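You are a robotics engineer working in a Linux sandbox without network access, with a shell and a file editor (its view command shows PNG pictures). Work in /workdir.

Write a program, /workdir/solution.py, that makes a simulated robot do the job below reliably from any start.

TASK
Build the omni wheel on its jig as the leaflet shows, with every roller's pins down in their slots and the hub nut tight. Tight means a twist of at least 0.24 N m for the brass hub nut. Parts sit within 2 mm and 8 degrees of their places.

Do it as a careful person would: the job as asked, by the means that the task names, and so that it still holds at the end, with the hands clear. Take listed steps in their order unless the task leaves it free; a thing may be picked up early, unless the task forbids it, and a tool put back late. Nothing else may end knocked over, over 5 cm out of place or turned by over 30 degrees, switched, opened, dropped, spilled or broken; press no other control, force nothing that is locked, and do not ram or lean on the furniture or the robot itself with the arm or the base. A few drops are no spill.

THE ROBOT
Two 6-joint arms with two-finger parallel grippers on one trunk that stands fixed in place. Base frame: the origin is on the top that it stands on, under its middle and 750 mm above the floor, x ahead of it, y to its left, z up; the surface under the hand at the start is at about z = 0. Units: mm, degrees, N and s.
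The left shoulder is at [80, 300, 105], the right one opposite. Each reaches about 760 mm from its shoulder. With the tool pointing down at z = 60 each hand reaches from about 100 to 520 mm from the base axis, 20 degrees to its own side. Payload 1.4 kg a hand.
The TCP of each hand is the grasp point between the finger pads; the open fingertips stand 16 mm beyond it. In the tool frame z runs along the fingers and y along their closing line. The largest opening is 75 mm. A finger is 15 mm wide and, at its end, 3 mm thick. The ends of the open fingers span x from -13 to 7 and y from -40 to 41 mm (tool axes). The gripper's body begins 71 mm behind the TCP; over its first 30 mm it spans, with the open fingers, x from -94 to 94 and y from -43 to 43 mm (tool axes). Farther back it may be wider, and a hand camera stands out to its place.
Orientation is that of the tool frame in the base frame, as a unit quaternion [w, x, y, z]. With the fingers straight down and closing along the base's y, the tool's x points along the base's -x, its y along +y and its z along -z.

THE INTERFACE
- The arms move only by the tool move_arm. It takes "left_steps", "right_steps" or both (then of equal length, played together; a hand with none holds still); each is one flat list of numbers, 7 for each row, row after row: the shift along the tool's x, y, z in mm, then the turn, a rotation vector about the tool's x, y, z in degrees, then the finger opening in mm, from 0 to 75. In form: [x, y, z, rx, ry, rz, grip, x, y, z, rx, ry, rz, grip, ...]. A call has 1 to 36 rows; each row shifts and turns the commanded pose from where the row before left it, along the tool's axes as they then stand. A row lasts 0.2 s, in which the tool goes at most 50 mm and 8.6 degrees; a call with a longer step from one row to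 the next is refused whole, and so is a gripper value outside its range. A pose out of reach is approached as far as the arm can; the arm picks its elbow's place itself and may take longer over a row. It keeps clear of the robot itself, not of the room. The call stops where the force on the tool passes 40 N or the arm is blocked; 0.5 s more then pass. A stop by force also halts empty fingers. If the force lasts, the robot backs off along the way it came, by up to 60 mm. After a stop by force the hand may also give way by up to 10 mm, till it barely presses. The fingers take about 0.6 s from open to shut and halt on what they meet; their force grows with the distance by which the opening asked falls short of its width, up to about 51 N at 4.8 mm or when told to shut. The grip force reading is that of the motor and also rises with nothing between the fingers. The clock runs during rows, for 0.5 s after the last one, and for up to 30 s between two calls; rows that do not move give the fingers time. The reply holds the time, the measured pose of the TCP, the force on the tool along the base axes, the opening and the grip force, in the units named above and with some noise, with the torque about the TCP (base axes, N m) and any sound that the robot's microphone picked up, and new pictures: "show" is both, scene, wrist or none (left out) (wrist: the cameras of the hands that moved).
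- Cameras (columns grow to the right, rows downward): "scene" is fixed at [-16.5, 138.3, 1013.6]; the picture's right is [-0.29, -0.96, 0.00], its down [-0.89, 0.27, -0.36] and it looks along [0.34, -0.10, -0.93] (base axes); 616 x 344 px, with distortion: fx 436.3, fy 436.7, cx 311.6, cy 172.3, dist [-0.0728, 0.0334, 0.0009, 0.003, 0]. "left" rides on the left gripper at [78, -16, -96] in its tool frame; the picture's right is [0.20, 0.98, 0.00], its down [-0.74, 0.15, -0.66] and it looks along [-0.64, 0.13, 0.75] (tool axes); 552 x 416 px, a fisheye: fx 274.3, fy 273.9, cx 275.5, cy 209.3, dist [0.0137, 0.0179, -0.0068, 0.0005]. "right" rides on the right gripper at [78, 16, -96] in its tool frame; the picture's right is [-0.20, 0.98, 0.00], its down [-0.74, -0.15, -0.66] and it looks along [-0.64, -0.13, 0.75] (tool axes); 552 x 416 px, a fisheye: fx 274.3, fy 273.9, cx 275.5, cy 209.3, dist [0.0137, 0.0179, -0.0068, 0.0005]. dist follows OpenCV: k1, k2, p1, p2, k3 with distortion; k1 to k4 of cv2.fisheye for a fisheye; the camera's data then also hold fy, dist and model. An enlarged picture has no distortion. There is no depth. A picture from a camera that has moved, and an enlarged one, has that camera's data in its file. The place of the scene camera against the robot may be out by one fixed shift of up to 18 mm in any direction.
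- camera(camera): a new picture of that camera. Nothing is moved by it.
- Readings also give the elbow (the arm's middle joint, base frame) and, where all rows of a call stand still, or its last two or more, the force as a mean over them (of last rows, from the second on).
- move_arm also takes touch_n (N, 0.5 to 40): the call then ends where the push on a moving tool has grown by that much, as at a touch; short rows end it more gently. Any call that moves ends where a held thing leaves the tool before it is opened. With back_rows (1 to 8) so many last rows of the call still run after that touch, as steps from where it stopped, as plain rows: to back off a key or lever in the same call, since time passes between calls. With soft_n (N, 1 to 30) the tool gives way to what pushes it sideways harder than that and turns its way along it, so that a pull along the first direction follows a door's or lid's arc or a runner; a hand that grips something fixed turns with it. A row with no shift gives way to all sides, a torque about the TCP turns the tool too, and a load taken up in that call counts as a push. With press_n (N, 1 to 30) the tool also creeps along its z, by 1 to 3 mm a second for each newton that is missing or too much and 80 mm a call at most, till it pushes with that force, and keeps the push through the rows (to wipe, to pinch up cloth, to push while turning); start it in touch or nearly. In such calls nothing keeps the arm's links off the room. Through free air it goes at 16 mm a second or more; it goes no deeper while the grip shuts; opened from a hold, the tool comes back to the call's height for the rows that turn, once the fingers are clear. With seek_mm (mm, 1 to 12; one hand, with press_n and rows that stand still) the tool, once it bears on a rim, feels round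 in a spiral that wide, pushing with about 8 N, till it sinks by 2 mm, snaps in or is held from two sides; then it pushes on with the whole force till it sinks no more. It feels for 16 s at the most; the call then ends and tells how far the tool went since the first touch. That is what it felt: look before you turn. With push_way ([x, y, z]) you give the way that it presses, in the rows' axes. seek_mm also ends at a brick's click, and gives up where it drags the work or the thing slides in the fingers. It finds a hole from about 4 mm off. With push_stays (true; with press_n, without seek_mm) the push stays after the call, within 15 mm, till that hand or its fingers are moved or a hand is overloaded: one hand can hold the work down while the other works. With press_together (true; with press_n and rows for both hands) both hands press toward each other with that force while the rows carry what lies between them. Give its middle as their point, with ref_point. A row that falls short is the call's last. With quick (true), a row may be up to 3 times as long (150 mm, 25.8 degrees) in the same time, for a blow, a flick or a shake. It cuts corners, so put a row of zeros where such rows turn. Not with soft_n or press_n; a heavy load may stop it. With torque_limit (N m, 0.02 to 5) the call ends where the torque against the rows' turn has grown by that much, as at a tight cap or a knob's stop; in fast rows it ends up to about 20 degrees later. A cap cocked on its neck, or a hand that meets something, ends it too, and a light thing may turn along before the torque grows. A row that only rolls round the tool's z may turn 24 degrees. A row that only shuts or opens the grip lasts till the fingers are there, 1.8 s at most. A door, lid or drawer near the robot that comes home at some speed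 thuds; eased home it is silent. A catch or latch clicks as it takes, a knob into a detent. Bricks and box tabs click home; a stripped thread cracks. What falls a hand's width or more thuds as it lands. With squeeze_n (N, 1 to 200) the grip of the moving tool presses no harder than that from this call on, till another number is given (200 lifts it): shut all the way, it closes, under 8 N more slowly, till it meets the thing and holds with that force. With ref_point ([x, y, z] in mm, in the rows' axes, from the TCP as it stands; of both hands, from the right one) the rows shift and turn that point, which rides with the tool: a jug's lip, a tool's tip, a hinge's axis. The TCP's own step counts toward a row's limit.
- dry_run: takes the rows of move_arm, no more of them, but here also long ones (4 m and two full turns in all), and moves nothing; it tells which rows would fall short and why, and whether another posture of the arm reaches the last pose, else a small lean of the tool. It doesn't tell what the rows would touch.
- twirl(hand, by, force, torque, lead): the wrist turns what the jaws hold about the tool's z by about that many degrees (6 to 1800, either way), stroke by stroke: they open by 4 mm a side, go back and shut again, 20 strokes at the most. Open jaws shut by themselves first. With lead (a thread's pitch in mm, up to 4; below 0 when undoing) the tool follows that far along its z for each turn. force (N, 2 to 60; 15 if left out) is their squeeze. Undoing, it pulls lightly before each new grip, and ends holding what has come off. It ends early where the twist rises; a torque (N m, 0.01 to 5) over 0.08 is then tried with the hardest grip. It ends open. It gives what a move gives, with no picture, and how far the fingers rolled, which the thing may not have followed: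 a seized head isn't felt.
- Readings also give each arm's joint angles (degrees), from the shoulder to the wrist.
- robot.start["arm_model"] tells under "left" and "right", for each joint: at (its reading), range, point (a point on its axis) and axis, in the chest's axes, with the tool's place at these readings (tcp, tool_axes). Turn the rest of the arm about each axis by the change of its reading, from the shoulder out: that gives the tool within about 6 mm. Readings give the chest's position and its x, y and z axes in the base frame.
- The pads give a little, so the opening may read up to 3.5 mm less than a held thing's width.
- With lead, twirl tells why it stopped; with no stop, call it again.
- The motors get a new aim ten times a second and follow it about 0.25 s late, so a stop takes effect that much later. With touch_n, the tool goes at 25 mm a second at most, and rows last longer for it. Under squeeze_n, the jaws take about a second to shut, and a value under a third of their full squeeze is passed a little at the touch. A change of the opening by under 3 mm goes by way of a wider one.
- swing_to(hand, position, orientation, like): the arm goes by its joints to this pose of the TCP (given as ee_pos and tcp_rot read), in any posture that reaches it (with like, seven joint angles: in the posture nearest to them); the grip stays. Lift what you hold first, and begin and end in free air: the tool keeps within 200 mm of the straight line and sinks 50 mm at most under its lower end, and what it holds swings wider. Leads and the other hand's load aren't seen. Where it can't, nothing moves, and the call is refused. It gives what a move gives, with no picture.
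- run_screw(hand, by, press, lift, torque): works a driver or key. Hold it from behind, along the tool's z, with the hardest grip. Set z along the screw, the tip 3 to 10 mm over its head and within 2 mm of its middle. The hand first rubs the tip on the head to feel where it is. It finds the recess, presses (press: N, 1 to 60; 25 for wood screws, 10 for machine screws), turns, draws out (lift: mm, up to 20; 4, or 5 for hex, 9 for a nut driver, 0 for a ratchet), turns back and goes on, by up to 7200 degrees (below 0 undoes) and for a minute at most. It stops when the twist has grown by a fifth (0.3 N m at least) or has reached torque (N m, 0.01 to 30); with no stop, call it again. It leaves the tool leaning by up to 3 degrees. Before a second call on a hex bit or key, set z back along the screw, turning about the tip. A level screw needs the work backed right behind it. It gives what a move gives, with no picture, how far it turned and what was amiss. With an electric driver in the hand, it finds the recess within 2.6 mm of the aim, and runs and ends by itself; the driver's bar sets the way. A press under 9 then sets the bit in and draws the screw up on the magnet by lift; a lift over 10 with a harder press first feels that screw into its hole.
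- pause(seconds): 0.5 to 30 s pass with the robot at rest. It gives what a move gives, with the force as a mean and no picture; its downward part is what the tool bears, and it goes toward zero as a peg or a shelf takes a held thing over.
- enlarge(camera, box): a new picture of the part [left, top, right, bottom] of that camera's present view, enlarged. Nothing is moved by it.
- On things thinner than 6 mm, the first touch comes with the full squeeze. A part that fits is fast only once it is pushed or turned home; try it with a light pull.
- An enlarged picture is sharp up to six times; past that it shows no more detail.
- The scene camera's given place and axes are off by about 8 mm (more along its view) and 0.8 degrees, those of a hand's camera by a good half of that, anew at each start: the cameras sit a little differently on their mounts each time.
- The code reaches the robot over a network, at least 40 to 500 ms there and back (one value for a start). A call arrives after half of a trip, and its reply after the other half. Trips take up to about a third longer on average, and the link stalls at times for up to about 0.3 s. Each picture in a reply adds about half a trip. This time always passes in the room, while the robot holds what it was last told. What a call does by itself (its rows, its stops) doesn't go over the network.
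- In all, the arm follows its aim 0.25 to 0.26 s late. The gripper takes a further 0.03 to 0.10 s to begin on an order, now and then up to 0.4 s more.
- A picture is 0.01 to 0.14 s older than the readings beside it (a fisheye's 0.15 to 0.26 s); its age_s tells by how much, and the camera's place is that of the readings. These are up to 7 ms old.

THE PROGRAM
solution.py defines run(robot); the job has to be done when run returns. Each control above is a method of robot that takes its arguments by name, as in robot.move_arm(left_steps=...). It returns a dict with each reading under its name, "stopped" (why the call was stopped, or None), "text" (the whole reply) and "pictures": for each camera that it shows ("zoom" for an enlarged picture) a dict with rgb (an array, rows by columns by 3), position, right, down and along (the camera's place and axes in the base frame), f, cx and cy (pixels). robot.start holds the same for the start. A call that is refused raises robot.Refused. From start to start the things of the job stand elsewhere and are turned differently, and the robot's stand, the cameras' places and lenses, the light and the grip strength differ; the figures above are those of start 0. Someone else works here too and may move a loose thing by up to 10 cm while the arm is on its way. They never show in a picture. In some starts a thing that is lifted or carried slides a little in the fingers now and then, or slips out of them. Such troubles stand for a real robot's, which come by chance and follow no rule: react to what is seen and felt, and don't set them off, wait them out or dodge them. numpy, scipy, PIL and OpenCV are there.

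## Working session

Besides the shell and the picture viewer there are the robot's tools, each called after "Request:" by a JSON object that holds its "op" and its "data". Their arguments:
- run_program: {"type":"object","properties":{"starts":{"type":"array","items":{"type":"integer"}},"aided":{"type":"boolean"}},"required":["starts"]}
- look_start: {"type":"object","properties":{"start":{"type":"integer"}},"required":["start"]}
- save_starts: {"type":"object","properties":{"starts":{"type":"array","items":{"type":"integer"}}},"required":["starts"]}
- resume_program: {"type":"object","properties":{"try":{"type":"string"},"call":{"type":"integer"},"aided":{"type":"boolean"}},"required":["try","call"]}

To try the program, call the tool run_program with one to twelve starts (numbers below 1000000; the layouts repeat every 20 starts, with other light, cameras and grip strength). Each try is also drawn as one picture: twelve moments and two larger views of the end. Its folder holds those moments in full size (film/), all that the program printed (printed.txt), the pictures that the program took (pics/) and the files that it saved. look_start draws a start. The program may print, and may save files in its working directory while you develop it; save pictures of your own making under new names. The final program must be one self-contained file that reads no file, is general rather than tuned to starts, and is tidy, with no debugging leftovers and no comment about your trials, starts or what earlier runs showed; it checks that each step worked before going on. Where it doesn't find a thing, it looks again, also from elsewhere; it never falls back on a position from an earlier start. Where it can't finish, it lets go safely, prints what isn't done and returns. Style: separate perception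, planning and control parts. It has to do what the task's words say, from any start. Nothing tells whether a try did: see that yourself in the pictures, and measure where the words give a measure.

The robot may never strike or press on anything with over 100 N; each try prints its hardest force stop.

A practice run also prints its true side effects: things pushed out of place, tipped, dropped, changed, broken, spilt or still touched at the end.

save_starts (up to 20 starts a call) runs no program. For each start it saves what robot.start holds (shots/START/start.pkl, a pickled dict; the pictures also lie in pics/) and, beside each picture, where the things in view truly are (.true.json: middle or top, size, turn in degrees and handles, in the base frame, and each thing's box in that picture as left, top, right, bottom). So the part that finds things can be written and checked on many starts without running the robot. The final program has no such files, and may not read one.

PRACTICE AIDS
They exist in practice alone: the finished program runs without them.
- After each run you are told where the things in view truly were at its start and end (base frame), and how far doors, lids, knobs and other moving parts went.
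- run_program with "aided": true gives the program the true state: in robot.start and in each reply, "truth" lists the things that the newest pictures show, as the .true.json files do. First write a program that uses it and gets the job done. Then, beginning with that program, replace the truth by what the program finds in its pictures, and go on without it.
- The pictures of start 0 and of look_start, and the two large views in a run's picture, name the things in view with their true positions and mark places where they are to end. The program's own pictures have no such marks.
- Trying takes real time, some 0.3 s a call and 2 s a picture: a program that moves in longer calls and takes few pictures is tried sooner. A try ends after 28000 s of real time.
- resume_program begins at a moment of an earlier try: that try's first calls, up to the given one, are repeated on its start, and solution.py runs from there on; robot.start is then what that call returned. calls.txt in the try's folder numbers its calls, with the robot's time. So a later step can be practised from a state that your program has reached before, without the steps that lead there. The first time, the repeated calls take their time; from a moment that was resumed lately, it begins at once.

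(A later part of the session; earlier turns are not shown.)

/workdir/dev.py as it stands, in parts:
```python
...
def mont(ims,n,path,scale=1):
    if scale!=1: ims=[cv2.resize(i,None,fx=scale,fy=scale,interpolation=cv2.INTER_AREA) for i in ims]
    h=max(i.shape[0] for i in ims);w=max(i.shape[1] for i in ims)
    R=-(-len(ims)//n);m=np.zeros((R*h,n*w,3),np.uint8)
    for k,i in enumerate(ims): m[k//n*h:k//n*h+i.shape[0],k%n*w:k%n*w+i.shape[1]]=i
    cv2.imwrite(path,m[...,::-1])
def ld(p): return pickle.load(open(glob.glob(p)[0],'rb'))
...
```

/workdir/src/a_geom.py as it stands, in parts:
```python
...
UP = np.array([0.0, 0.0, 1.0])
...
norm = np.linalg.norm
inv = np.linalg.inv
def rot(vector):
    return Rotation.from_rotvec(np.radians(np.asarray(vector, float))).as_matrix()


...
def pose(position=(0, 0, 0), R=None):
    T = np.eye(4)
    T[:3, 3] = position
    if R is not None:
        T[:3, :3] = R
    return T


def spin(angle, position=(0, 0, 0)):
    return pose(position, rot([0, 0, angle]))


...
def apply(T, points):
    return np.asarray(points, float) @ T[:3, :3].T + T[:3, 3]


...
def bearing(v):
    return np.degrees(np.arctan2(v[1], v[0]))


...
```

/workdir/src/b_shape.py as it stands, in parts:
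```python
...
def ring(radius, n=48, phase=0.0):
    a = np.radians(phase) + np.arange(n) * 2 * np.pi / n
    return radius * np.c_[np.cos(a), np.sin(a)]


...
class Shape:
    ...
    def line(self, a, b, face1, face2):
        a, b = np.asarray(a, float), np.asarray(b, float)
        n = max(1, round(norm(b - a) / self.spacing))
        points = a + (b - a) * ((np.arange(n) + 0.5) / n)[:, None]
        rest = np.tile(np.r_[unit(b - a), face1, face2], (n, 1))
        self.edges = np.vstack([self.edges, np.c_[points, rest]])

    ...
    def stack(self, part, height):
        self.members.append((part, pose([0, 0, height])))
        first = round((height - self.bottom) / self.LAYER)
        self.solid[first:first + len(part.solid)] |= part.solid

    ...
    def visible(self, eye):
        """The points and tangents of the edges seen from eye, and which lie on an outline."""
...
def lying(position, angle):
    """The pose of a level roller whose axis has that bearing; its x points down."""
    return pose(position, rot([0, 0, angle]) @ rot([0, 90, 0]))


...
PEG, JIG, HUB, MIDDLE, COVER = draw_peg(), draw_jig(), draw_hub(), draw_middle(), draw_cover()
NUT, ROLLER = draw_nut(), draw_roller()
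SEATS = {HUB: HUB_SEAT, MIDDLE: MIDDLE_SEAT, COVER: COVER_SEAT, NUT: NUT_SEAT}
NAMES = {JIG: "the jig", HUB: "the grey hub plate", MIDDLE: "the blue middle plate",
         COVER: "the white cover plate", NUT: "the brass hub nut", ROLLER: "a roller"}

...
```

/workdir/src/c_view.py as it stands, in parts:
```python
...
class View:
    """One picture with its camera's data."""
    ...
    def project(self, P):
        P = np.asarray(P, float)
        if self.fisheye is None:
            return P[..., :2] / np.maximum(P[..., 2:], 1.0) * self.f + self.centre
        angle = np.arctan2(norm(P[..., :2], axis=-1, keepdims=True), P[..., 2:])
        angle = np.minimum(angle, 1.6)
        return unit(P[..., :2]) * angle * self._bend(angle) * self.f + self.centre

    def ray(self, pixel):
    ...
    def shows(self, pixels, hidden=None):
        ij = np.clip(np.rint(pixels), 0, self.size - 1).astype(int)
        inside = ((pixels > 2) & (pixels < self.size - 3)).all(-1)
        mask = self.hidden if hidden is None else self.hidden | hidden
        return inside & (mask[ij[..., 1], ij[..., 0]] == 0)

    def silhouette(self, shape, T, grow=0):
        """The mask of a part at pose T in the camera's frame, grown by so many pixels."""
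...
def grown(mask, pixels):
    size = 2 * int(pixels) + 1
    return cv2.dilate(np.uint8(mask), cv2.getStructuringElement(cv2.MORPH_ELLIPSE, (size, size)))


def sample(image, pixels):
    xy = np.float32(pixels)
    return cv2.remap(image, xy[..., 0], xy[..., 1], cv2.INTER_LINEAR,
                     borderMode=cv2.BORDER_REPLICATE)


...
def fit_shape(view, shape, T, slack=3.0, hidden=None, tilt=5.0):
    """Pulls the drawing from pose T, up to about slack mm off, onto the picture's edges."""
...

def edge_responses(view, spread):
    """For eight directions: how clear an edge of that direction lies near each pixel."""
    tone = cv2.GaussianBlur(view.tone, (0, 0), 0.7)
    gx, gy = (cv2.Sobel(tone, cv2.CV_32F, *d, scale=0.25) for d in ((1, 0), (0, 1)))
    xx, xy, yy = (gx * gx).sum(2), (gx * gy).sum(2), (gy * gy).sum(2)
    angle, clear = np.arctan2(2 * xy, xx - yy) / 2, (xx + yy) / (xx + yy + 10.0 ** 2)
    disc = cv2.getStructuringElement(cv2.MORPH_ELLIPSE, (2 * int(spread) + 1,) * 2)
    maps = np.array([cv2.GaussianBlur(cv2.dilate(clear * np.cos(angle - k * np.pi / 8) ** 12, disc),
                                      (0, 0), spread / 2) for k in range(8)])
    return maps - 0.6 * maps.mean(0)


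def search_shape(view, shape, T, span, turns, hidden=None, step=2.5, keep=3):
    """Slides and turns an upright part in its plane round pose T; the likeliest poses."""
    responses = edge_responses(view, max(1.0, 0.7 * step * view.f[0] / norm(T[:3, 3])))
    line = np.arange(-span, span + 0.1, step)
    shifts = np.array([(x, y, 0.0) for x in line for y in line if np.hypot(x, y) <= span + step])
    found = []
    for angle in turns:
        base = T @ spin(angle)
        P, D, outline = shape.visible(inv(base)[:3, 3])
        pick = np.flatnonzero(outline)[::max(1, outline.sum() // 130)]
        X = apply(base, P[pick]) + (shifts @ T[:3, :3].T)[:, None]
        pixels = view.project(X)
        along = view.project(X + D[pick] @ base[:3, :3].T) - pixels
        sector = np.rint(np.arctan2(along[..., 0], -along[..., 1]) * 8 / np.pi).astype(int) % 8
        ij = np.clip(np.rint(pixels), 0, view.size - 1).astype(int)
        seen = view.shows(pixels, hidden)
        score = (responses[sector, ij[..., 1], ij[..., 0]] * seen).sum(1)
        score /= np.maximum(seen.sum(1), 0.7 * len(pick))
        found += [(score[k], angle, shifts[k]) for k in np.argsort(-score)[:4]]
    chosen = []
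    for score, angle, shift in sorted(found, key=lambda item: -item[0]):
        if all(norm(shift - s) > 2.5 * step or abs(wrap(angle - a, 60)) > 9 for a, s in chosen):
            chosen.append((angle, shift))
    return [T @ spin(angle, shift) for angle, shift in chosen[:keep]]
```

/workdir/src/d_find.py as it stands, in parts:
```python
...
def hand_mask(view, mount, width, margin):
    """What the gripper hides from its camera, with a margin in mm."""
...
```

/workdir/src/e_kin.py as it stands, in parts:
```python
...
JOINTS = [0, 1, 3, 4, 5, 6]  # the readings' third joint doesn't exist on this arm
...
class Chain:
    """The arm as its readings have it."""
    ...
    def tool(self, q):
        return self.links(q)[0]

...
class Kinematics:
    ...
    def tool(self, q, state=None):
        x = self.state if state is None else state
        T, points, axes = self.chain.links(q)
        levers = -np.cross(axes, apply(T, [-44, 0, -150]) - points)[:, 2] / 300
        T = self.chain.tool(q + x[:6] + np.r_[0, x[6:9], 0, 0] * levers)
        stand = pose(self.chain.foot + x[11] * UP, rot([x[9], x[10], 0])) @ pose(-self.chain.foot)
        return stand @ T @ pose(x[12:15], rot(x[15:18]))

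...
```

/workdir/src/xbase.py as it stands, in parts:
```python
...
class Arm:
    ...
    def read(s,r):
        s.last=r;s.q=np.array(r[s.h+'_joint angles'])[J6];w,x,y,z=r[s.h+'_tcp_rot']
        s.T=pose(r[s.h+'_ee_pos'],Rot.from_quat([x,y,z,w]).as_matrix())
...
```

View /workdir/v/sa.png

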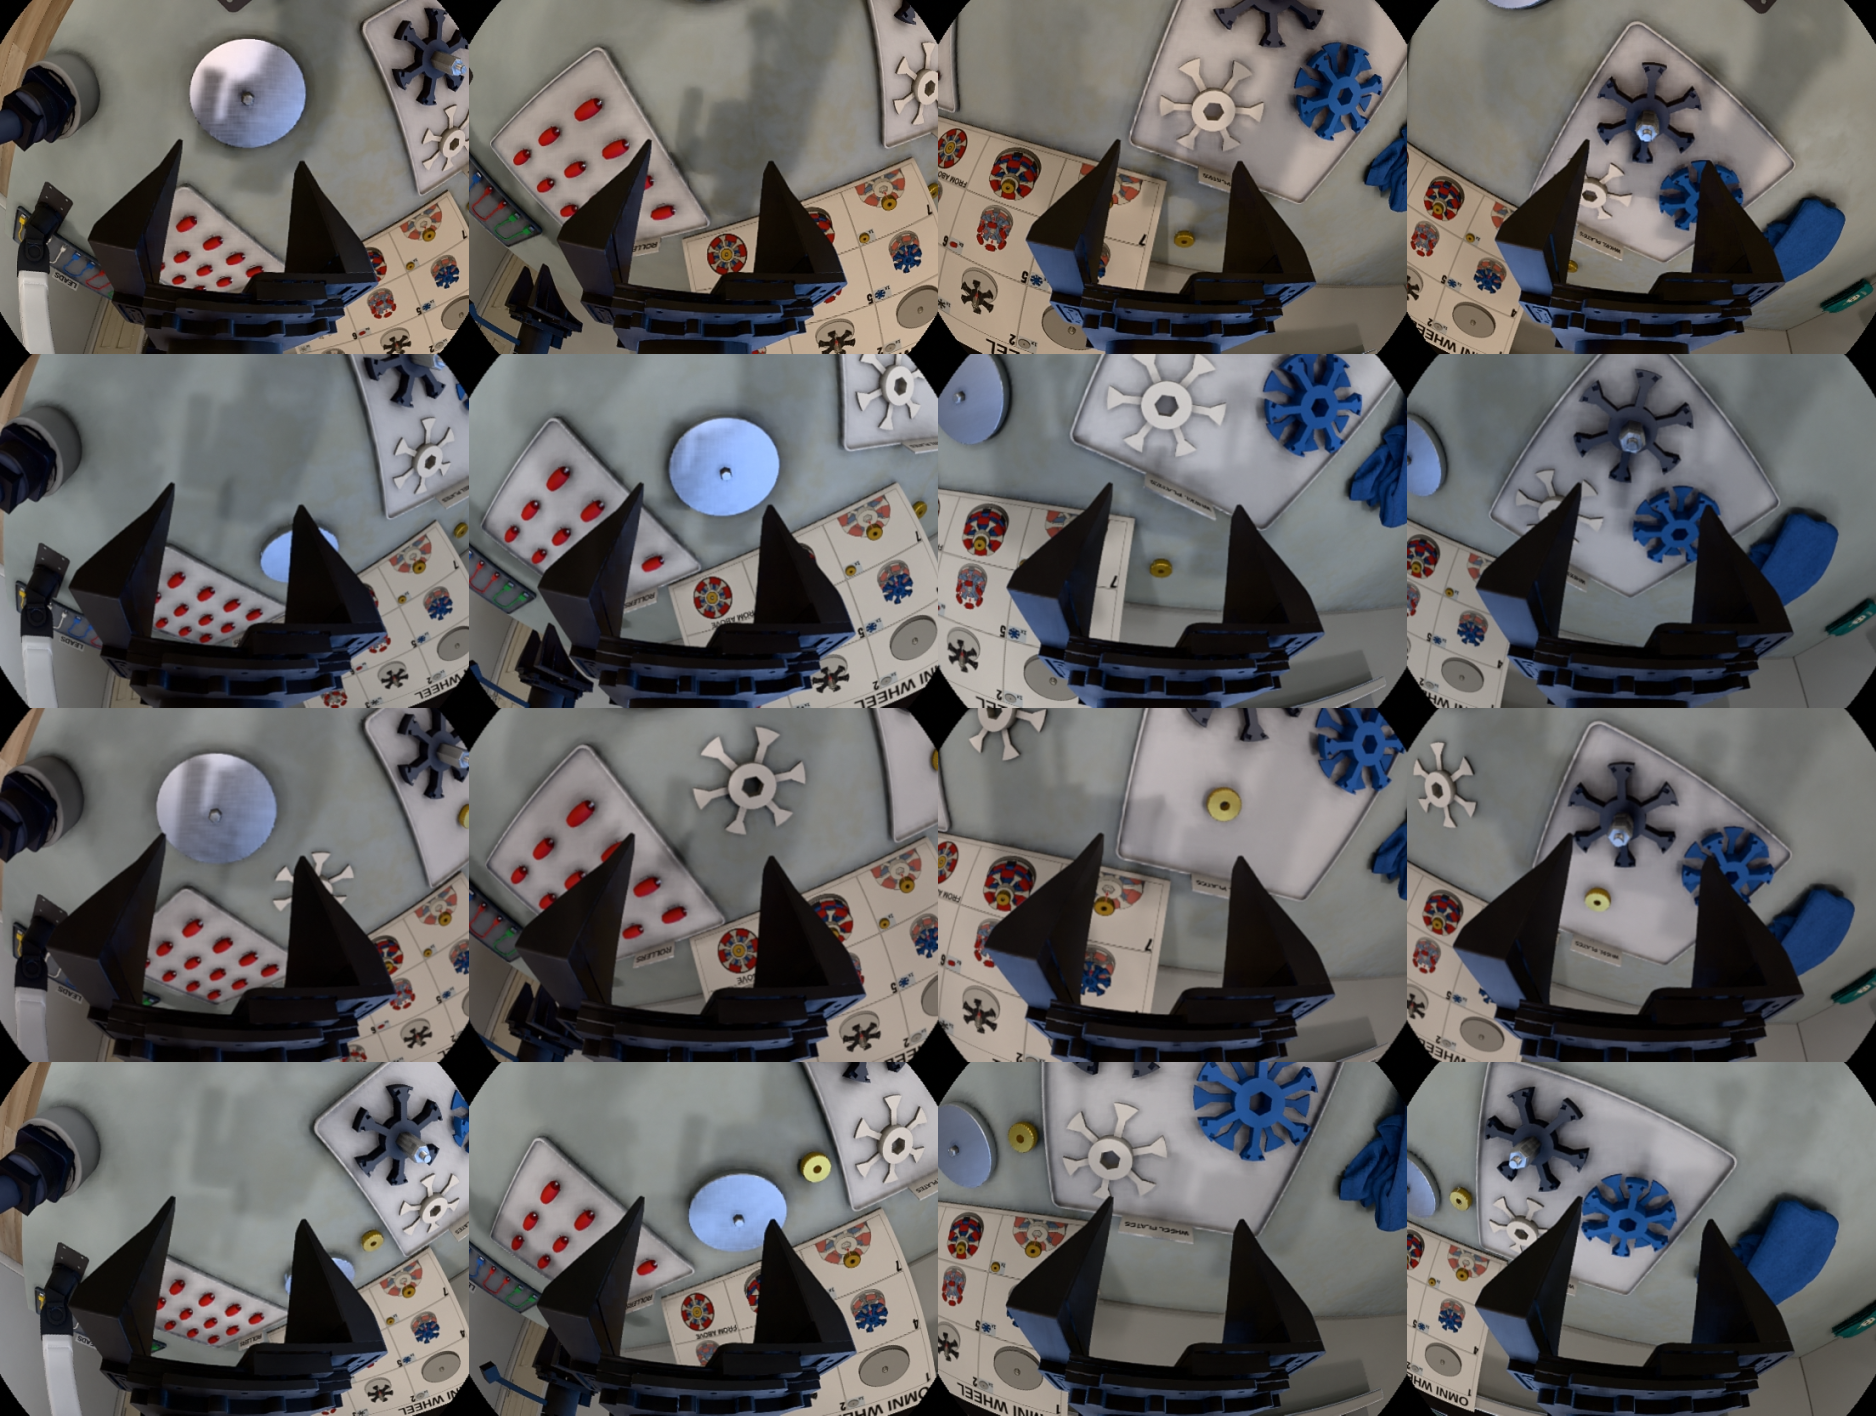

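View /workdir/v/sb.png

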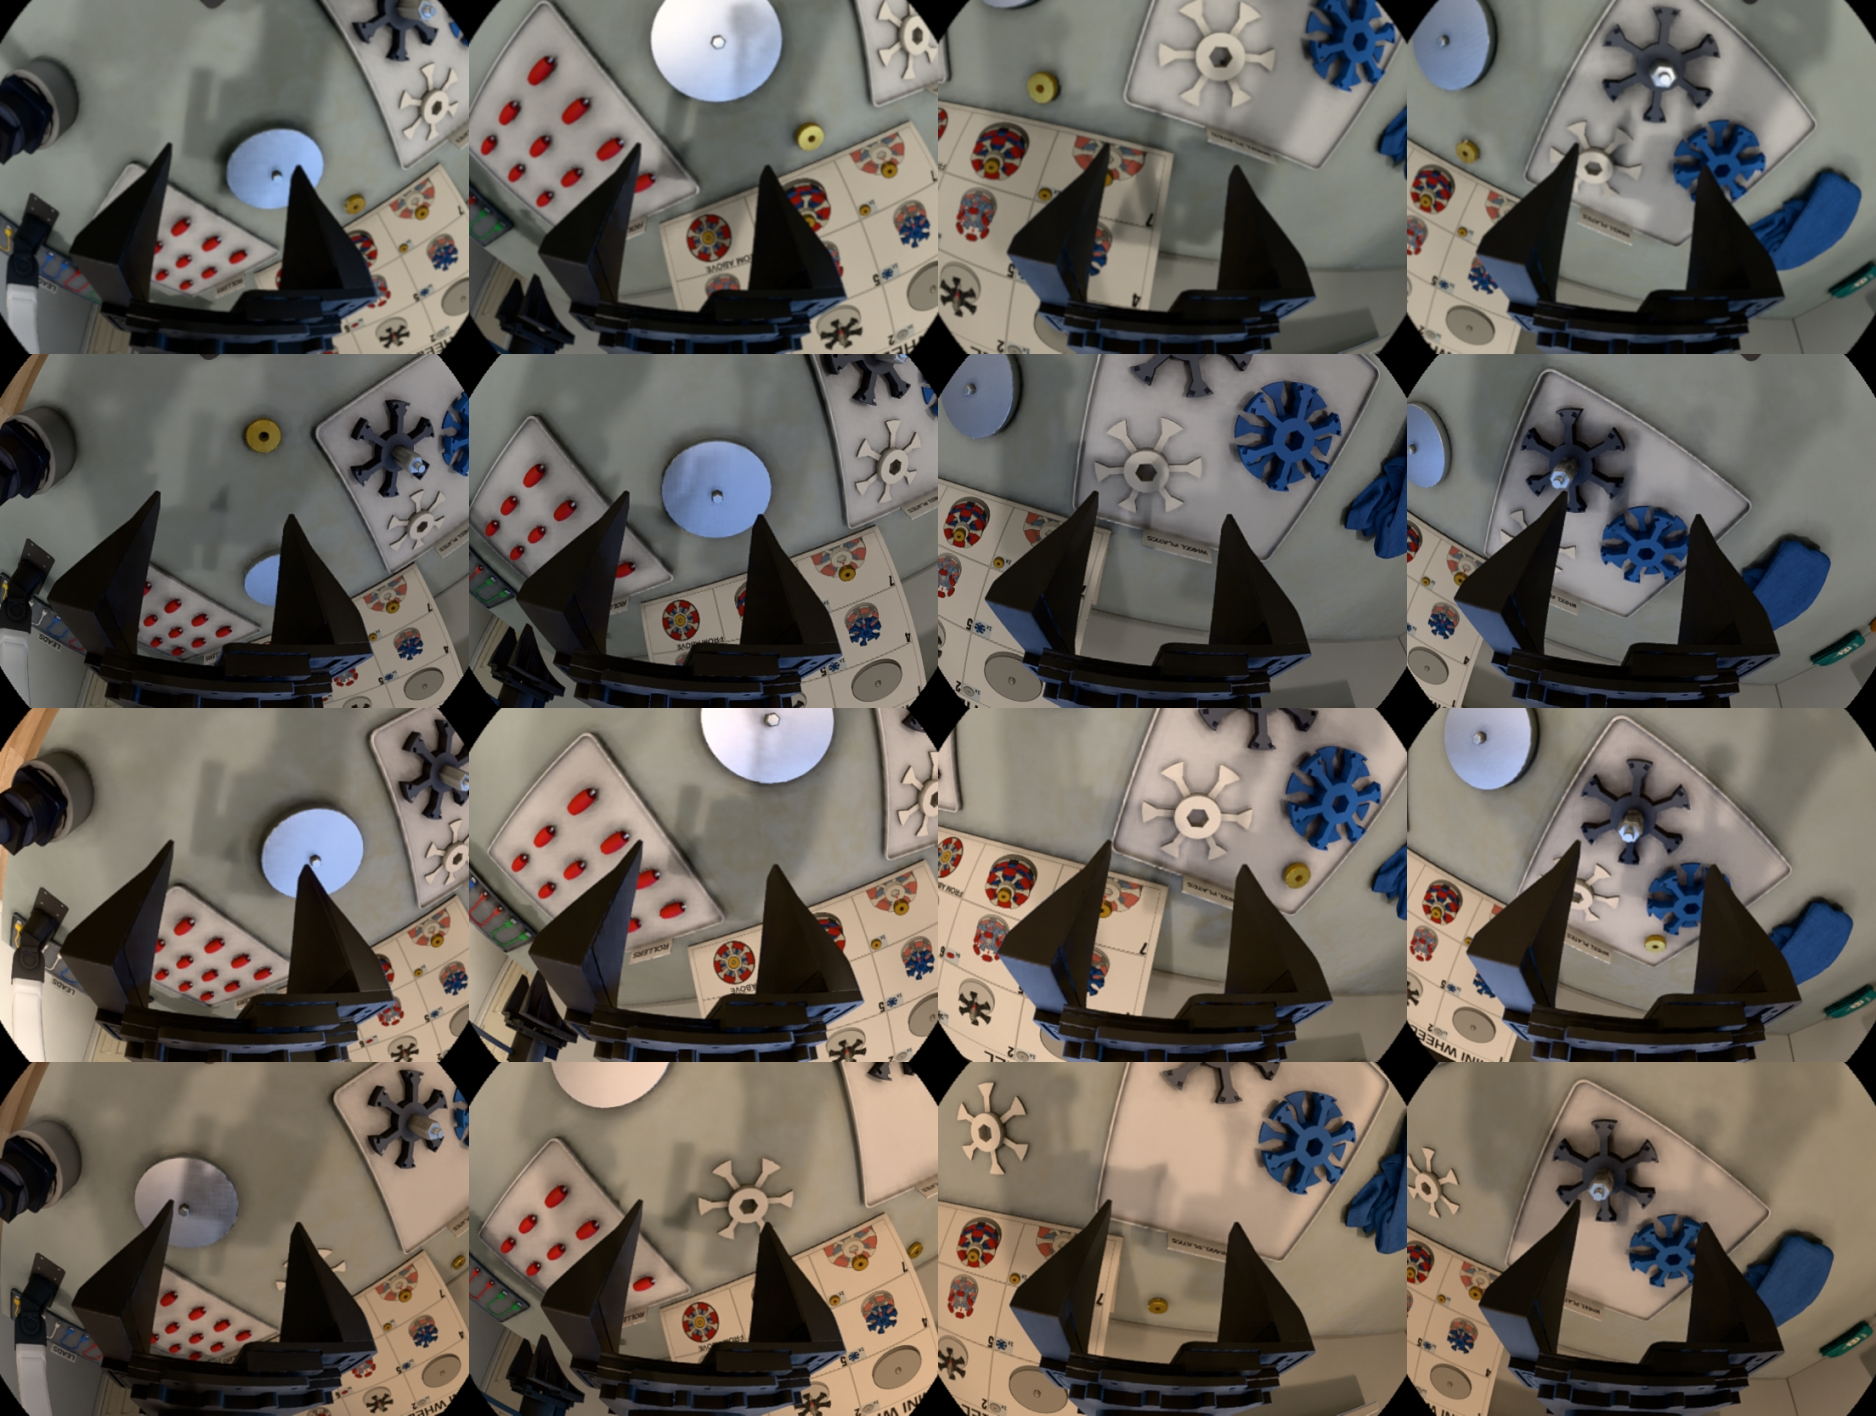

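```bash
cd /workdir && python3 - <<'E'
from dev import *
ims=[]
for s in range(20):
    im=cv2.imread(f'shots/{s}/pics/000_left.png')[...,::-1].copy();cv2.putText(im,str(s),(5,30),0,1,(255,255,0),2);ims.append(im[:360])
mont(ims,5,'v/sa.png',.7)
E
```

```text
(no output)
```

View /workdir/v/sa.png

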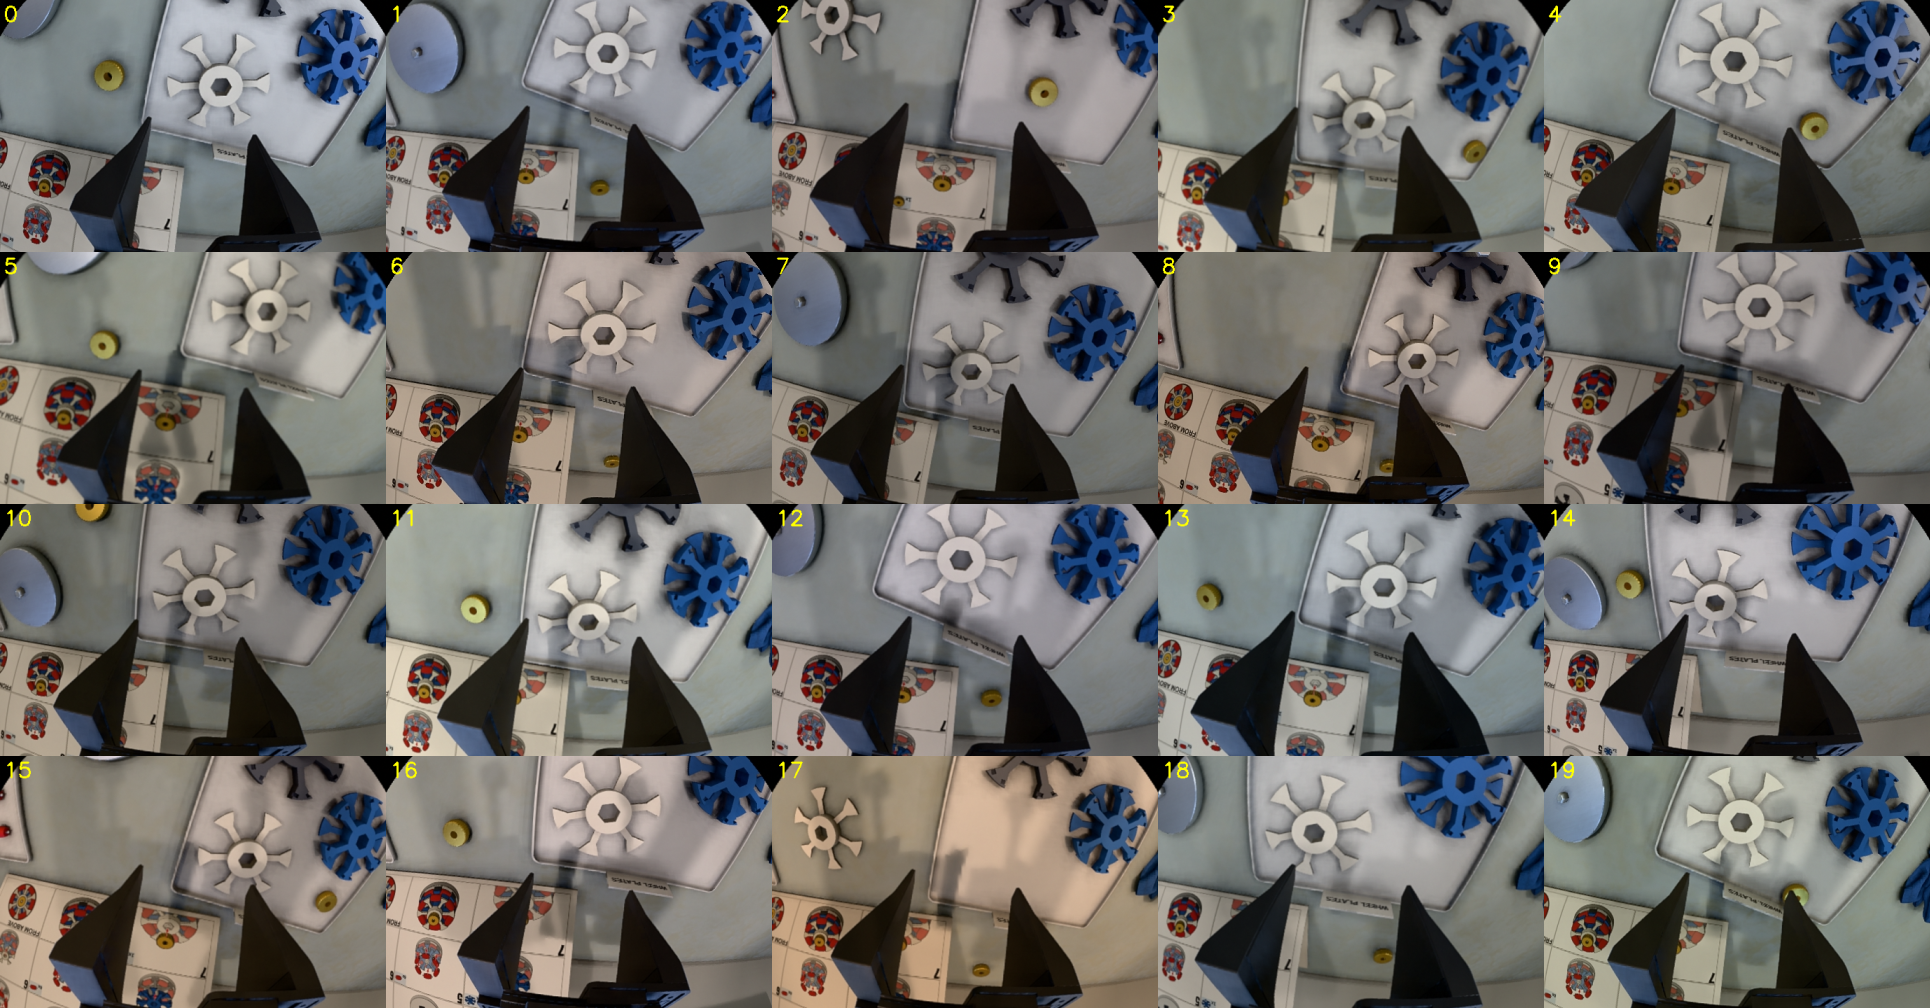

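```bash
cd /workdir && cat > t8.py <<'E'
from cad import *
from scipy.optimize import least_squares
ims=[]
for s in range(20):
    st=ld(f'shots/{s}/start.pkl');v=View(st['pictures']['left'])
    D={}
    for f in glob.glob(f'shots/{s}/pics/*.true.json'):
        t=json.load(open(f));L=t if isinstance(t,list) else t.get('things',t)
        for o in L: D[o['name']]=o
    A=[];B=[]
    for nm,sh in (('white cover plate',COVER),('blue middle plate',MIDDLE)):
        o=D[nm];c=np.array(o['centre']);W=spin(o['yaw'],[c[0],c[1],4 if c[2]>8 else 0])
        T=inv(v.read)@W
        f=max([fit_shape(v,sh,t,4) for t in search_shape(v,sh,T,35,[-6,-3,0,3,6])],key=lambda f:f.support)
        f=fit_shape(v,sh,f.T,2)
        P=np.c_[ring(50,6),np.zeros(6)];A.append(apply(W,P));B.append(v.project(apply(f.T,P)))
    A=np.vstack(A);B=np.vstack(B)
    cam=lambda x:v.read@pose(x[:3],rot(x[3:]))
    r=least_squares(lambda x:(v.project(apply(inv(cam(x)),A))-B).ravel(),np.zeros(6));C=cam(r.x)
    X,Y=np.meshgrid(np.arange(760,280,-1.),np.arange(600,100,-1.),indexing='ij')
    im=sample(v.rgb,v.project(apply(inv(C),np.stack([X,Y,X*0+0],-1)))).copy()
    for x in range(300,760,100): cv2.line(im,(0,760-x),(500,760-x),(0,255,0));cv2.putText(im,str(x),(0,760-x),0,.5,(0,255,0))
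    for y in range(200,600,100): cv2.line(im,(600-y,0),(600-y,480),(0,255,0));cv2.putText(im,str(y),(600-y,475),0,.5,(0,255,0))
    cv2.putText(im,str(s),(50,30),0,1,(255,255,0),2)
    print(s,abs(r.fun).max().round(1),r.x)
    if s in (1,6,8,9,12,17,18,3,15,19,4,7):ims.append(im)
mont(ims,4,'v/sa.png',.9)
E
python3 t8.py
```

```text
0 0.4 [-9.    2.48 -1.52  2.58  0.86  0.71]
1 0.6 [ 1.36  3.43  0.43 -0.59 -1.42  3.8 ]
2 0.3 [ 2.75  6.25  8.37 -0.28 -1.61  1.16]
3 0.3 [-0.35 10.14  7.69  3.99 -0.79  2.15]
4 0.1 [-0.27  0.64 11.31 -0.09  1.25 -2.89]
5 0.3 [-3.03  0.65 -1.4   2.01  0.82 -0.07]
6 1.0 [  1.22 -13.11   5.56  -3.74  -0.75   1.24]
7 0.3 [ 4.67  5.78  4.08  3.13  0.78 -1.66]
8 0.4 [-2.86  7.21 -8.93  2.9  -1.32 -2.52]
9 0.5 [ 8.02 -4.03 -0.25 -1.37 -3.   -1.06]
10 0.4 [ 4.45 -3.17 -1.7  -0.58 -1.13  1.19]
11 0.2 [-8.46  3.05  7.65  2.37  2.89  0.76]
12 0.5 [-1.67  2.48  5.24  1.85  0.42  2.4 ]
13 0.3 [ 0.11 -1.22 13.83 -0.48 -0.81 -0.84]
14 0.1 [ 6.44 -7.59  2.7  -3.92 -4.9   3.5 ]
15 0.2 [-0.45  4.51  6.68  1.52 -1.51 -2.41]
16 0.4 [  2.94 -13.05 -17.26  -4.78  -2.21   2.96]
17 0.4 [-1.8   3.93 -2.01  1.82 -0.27  1.54]
18 0.4 [ 1.91 -1.9  10.59 -1.29 -1.56 -0.15]
19 0.8 [-7.27  4.9  -3.19  2.96  2.52 -0.01]
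```

View /workdir/v/sa.png

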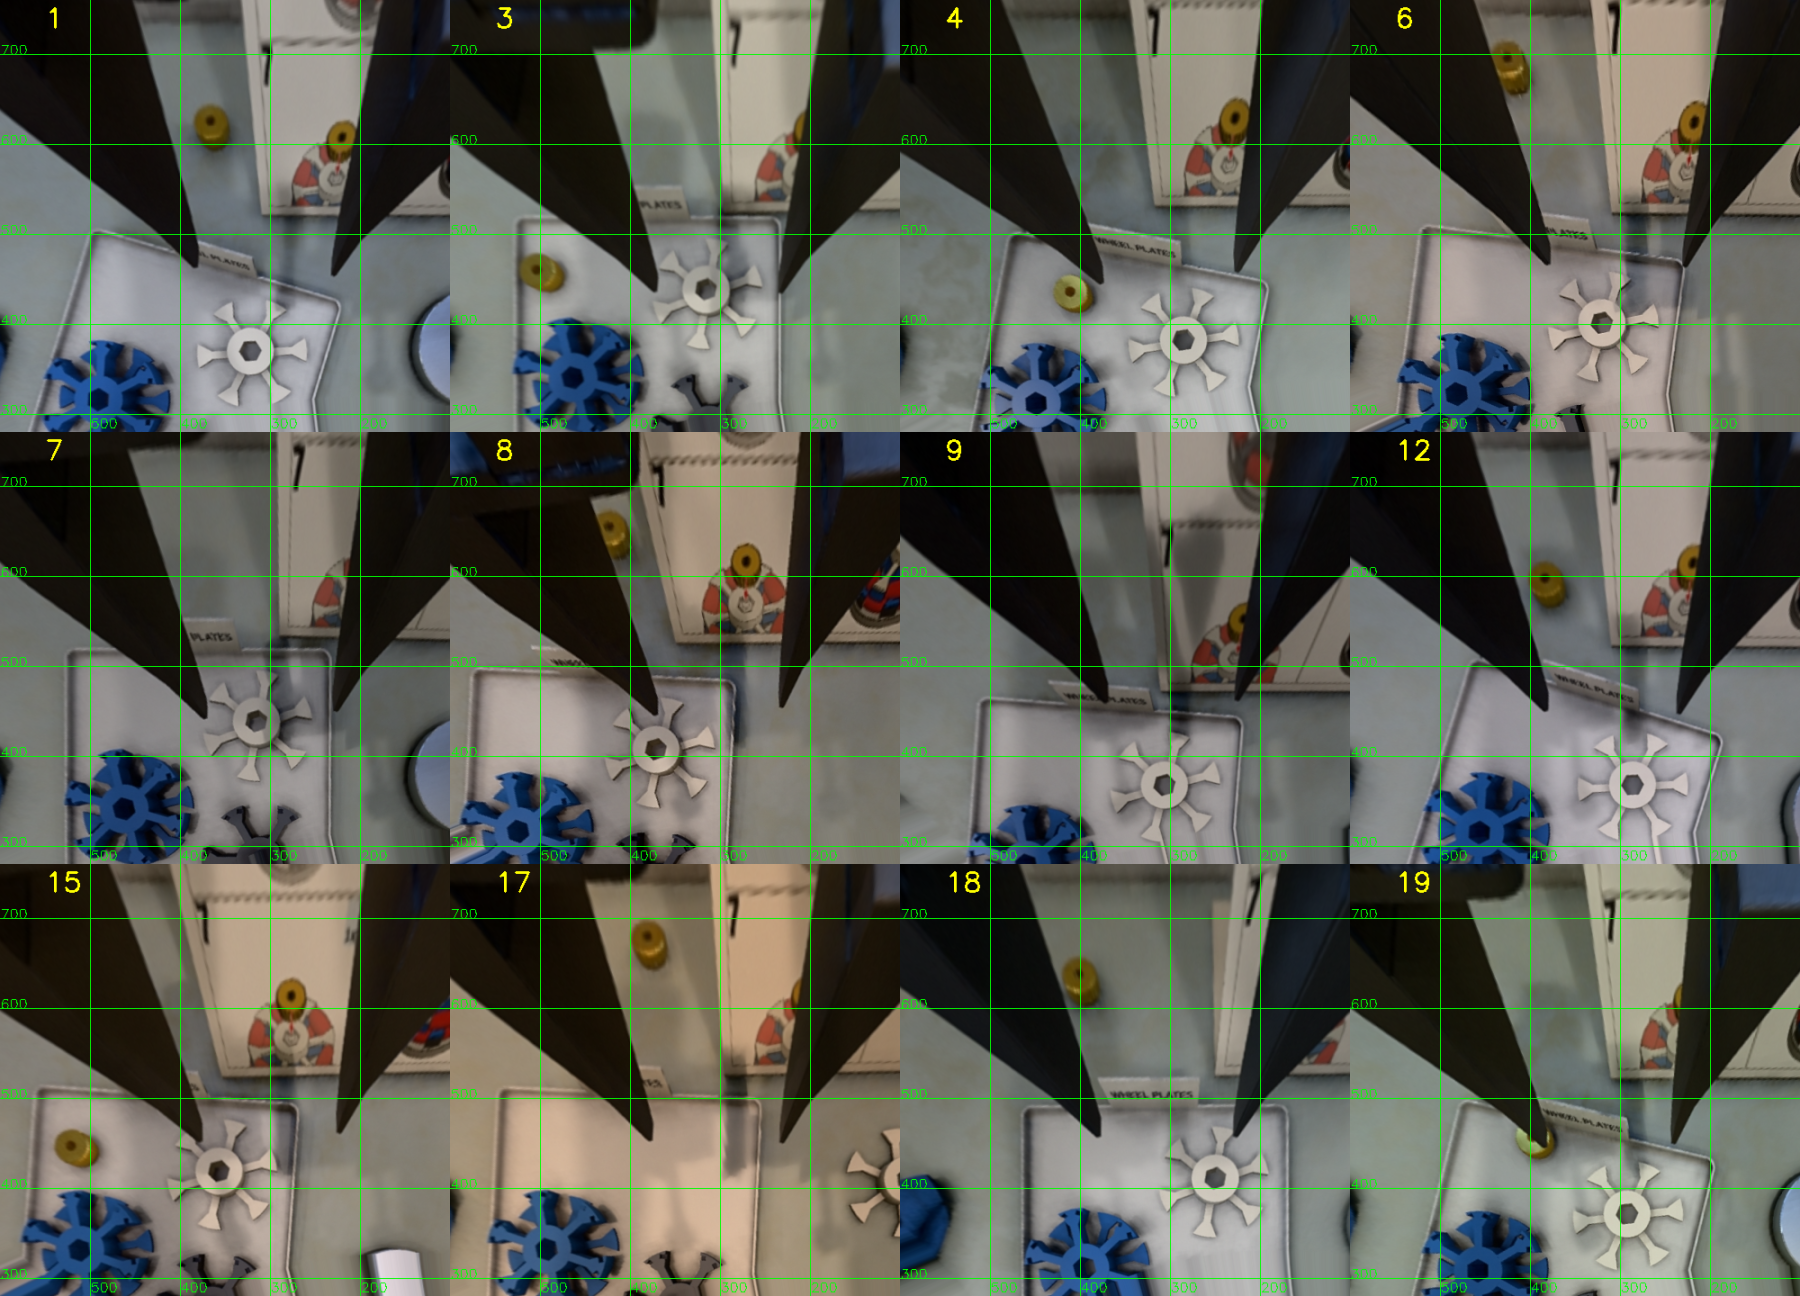

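```bash
cd /workdir && python3 - <<'E'
import re
s=open('src/c_view.py').read()
s=s.replace('def edge_responses(view, spread):','def edge_responses(tone, spread):').replace('tone = cv2.GaussianBlur(view.tone, (0, 0), 0.7)','tone = cv2.GaussianBlur(tone, (0, 0), 0.7)').replace('edge_responses(view, max','edge_responses(view.tone, max')
open('src/c_view.py','w').write(s)
E
cat > src/d_spot.py <<'E'

# =============================================================================
# Perception: finding loose parts
# =============================================================================

FACES = {JIG: 16, HUB: 19, MIDDLE: 25, COVER: 7}  # how high the outline seen from above lies


def colours(rgb):
    """Masks of what is red, brass and blue."""
    r, g, b = np.moveaxis(np.float32(rgb) + 4, -1, 0)
    return {ROLLER: (r > 2.0 * g) & (r > 1.8 * b) & (r > 35),
            NUT: (g > 1.42 * b) & (r > 0.9 * g) & (r < 1.8 * g) & (g > 40),
            MIDDLE: (b > 1.9 * r) & (b > 40)}


def on_level(view, pixels, height):
    rays = view.ray(pixels) @ view.pose[:3, :3].T
    eye = view.pose[:3, 3]
    return eye + rays * ((height - eye[2]) / np.minimum(rays[..., 2:], -1e-3))


def from_above(view, image, height, cell, half):
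    """The picture laid out on a level plane, what of it is in sight, and the plane's points."""
    line = np.arange(-half, half, cell)
    middle = on_level(view, view.centre, height)
    grid = middle + np.stack([*np.meshgrid(line, line), np.zeros((len(line),) * 2)], -1)
    pixels = view.project(apply(inv(view.pose), grid))
    lit = norm((pixels - view.centre) / view.f, axis=-1) < 1.08
    return sample(image, pixels), view.shows(pixels) & lit, grid


def spot_by_outline(view, shape, keep=3, cell=1.6, pad=45):
    top, shown, grid = from_above(view, view.tone, FACES[shape], cell, 280)
    responses = np.pad(edge_responses(top, 1.5) * shown, ((0, 0), (pad, pad), (pad, pad)))
    P, D, _ = shape.visible(np.array([0.0, 0.0, 900.0]))
    pick = np.flatnonzero((abs(P[:, 2] + 2 - FACES[shape]) < 3) & (abs(D[:, 2]) < 0.5))
    pick = pick[::1 + len(pick) // 140]
    n = len(top)
    best, angles = np.zeros((n, n), np.float32), np.zeros((n, n))
    for angle in np.arange(0, shape.period or 1, 4):
        R = rot([0, 0, angle])
        along = D[pick] @ R.T
        sectors = np.rint(np.arctan2(along[:, 0], -along[:, 1]) * 8 / np.pi).astype(int) % 8
        for scale in (0.93, 1.0, 1.07):
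            offsets = np.rint(P[pick] @ R[:2].T * scale / cell).astype(int) + pad
            score = sum(responses[k, y:y + n, x:x + n] for k, (x, y) in zip(sectors, offsets))
            angles[score > best] = angle
            best = np.maximum(best, score)
    peaks = np.argwhere((best == cv2.dilate(best, np.ones((31, 31)))) & (best > 0.1 * len(pick)))
    peaks = sorted(map(tuple, peaks), key=lambda at: -best[at])[:keep]
    return [spin(angles[at], grid[at] - UP * (FACES[shape] - 2)) for at in peaks]


def spot_by_colour(view, shape, height):
    """Rough poses of the rollers, or the nut, that the coloured patches would be at that height."""
    top, shown, grid = from_above(view, view.rgb, height, 1.0, 330)
    mask = cv2.morphologyEx(np.uint8(colours(top)[shape] & shown), cv2.MORPH_OPEN, np.ones((4, 4)))
    count, labels, boxes, _ = cv2.connectedComponentsWithStats(mask)
    found = []
    for k in range(1, count):
        if (250 if shape is ROLLER else 450) < boxes[k, 4] < 2600:
            points = grid[labels == k]
            middle = points.mean(0)
            if shape is ROLLER:
                found.append(lying(middle, bearing(np.linalg.eigh(np.cov(points[:, :2].T))[1][:, 1])))
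            else:
                found.append(pose(middle - UP * shape.top / 2))
    return sorted(found, key=lambda T: norm(T[:3, 3] - view.pose[:3, 3]))


def spot(view, shape):
    """Where in a wide picture that part may be, likeliest first."""
    if shape in FACES:
        return spot_by_outline(view, shape)
    return spot_by_colour(view, shape, 14 if shape is ROLLER else 9)


def right_colour(view, shape, T):
    """Tells the plates, whose outlines are alike, apart."""
    if shape not in (HUB, MIDDLE, COVER):
        return True
    mask = view.silhouette(shape, T) > view.hidden
    around = (grown(mask, 8 * view.f[0] / T[2, 3]) > view.hidden) & ~mask
    blue = colours(view.rgb[mask])[MIDDLE].mean() > 0.3
    bright = np.median(view.rgb[mask]) > 0.7 * np.median(view.rgb[around])
    return shape is (MIDDLE if blue else COVER if bright else HUB)


def locate(view, shape, near, span, turns=(0,), hidden=None):
    """Fits an upright part that is within span mm of the pose near in the room."""
    starts = search_shape(view, shape, inv(view.pose) @ near, span, turns, hidden)
    fit = max((fit_shape(view, shape, T, 4.0, hidden) for T in starts), key=lambda f: f.count)
    return fit_shape(view, shape, fit.T, 1.5, hidden)

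E
cat > t9.py <<'E'
from cad import *
import time
for f in ('d_find','d_spot','e_kin'): exec(open(f'src/{f}.py').read())
import re
for s in (1,2,5,7,8,14,15,17):
    d=f'runs/007_start{s}/';st,log=ld(d+'rec.pkl')
    sh=np.array([float(x) for x in re.search(r'left \d \S+ \[(.*?)\]',open(d+'printed.txt').read()).group(1).split()])
    ch=Chain(st['arm_model']['left'],np.array(st['chest position']))
    print('start',s,[(o['name'][:8],o['centre'][:2]) for o in st['truth'] if 'roller' not in o['name']])
    for f in sorted(glob.glob(d+'pics/*_left.png'))[1:]:
        p=json.load(open(f[:-3]+'json'));p['rgb']=cv2.imread(f)[...,::-1];v=View(p)
        if '002_' in f:
            m=inv(ch.tool(np.array(st['left_joint angles'])[JOINTS]))@v.read;m2=pose(sh)@m;continue
        v.pose=v.read@inv(m)@m2;v.hidden=hand_mask(v,m2,75,2)
        out=[];t=time.time()
        for shp in (JIG,HUB,MIDDLE,COVER,NUT):
            for c in spot(v,shp):
                ft=locate(v,shp,c,5);W=v.pose@ft.T
                if ft.support>.55: out.append('%s(%d,%d,%d t%d s%.2f n%d%s)'%(NAMES[shp].split()[1],*W[:3,3],np.degrees(np.arccos(W[2,2])),ft.support,ft.count,'' if right_colour(v,shp,ft.T) else ' X'))
        print('  ',*out,'%.1fs'%(time.time()-t))
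E
python3 t9.py
```

```text
Traceback (most recent call last):
  File "/workdir/t9.py", line 6, in <module>
    d=f'runs/007_start{s}/';st,log=ld(d+'rec.pkl')
                                   ~~^^^^^^^^^^^^^
  File "/workdir/dev.py", line 9, in ld
    def ld(p): return pickle.load(open(glob.glob(p)[0],'rb'))
                                       ~~~~~~~~~~~~^^^
IndexError: list index out of range
```

```bash
cd /workdir && ls runs/007_start1 runs/006_start6; find . -name 'rec.pkl' | head -20; ls pics | head
```

```text
runs/006_start6:
calls.txt
film
film.png
log.pkl
pics
printed.txt
solution.py

runs/007_start1:
calls.txt
film
film.png
pics
printed.txt
solution.py
```

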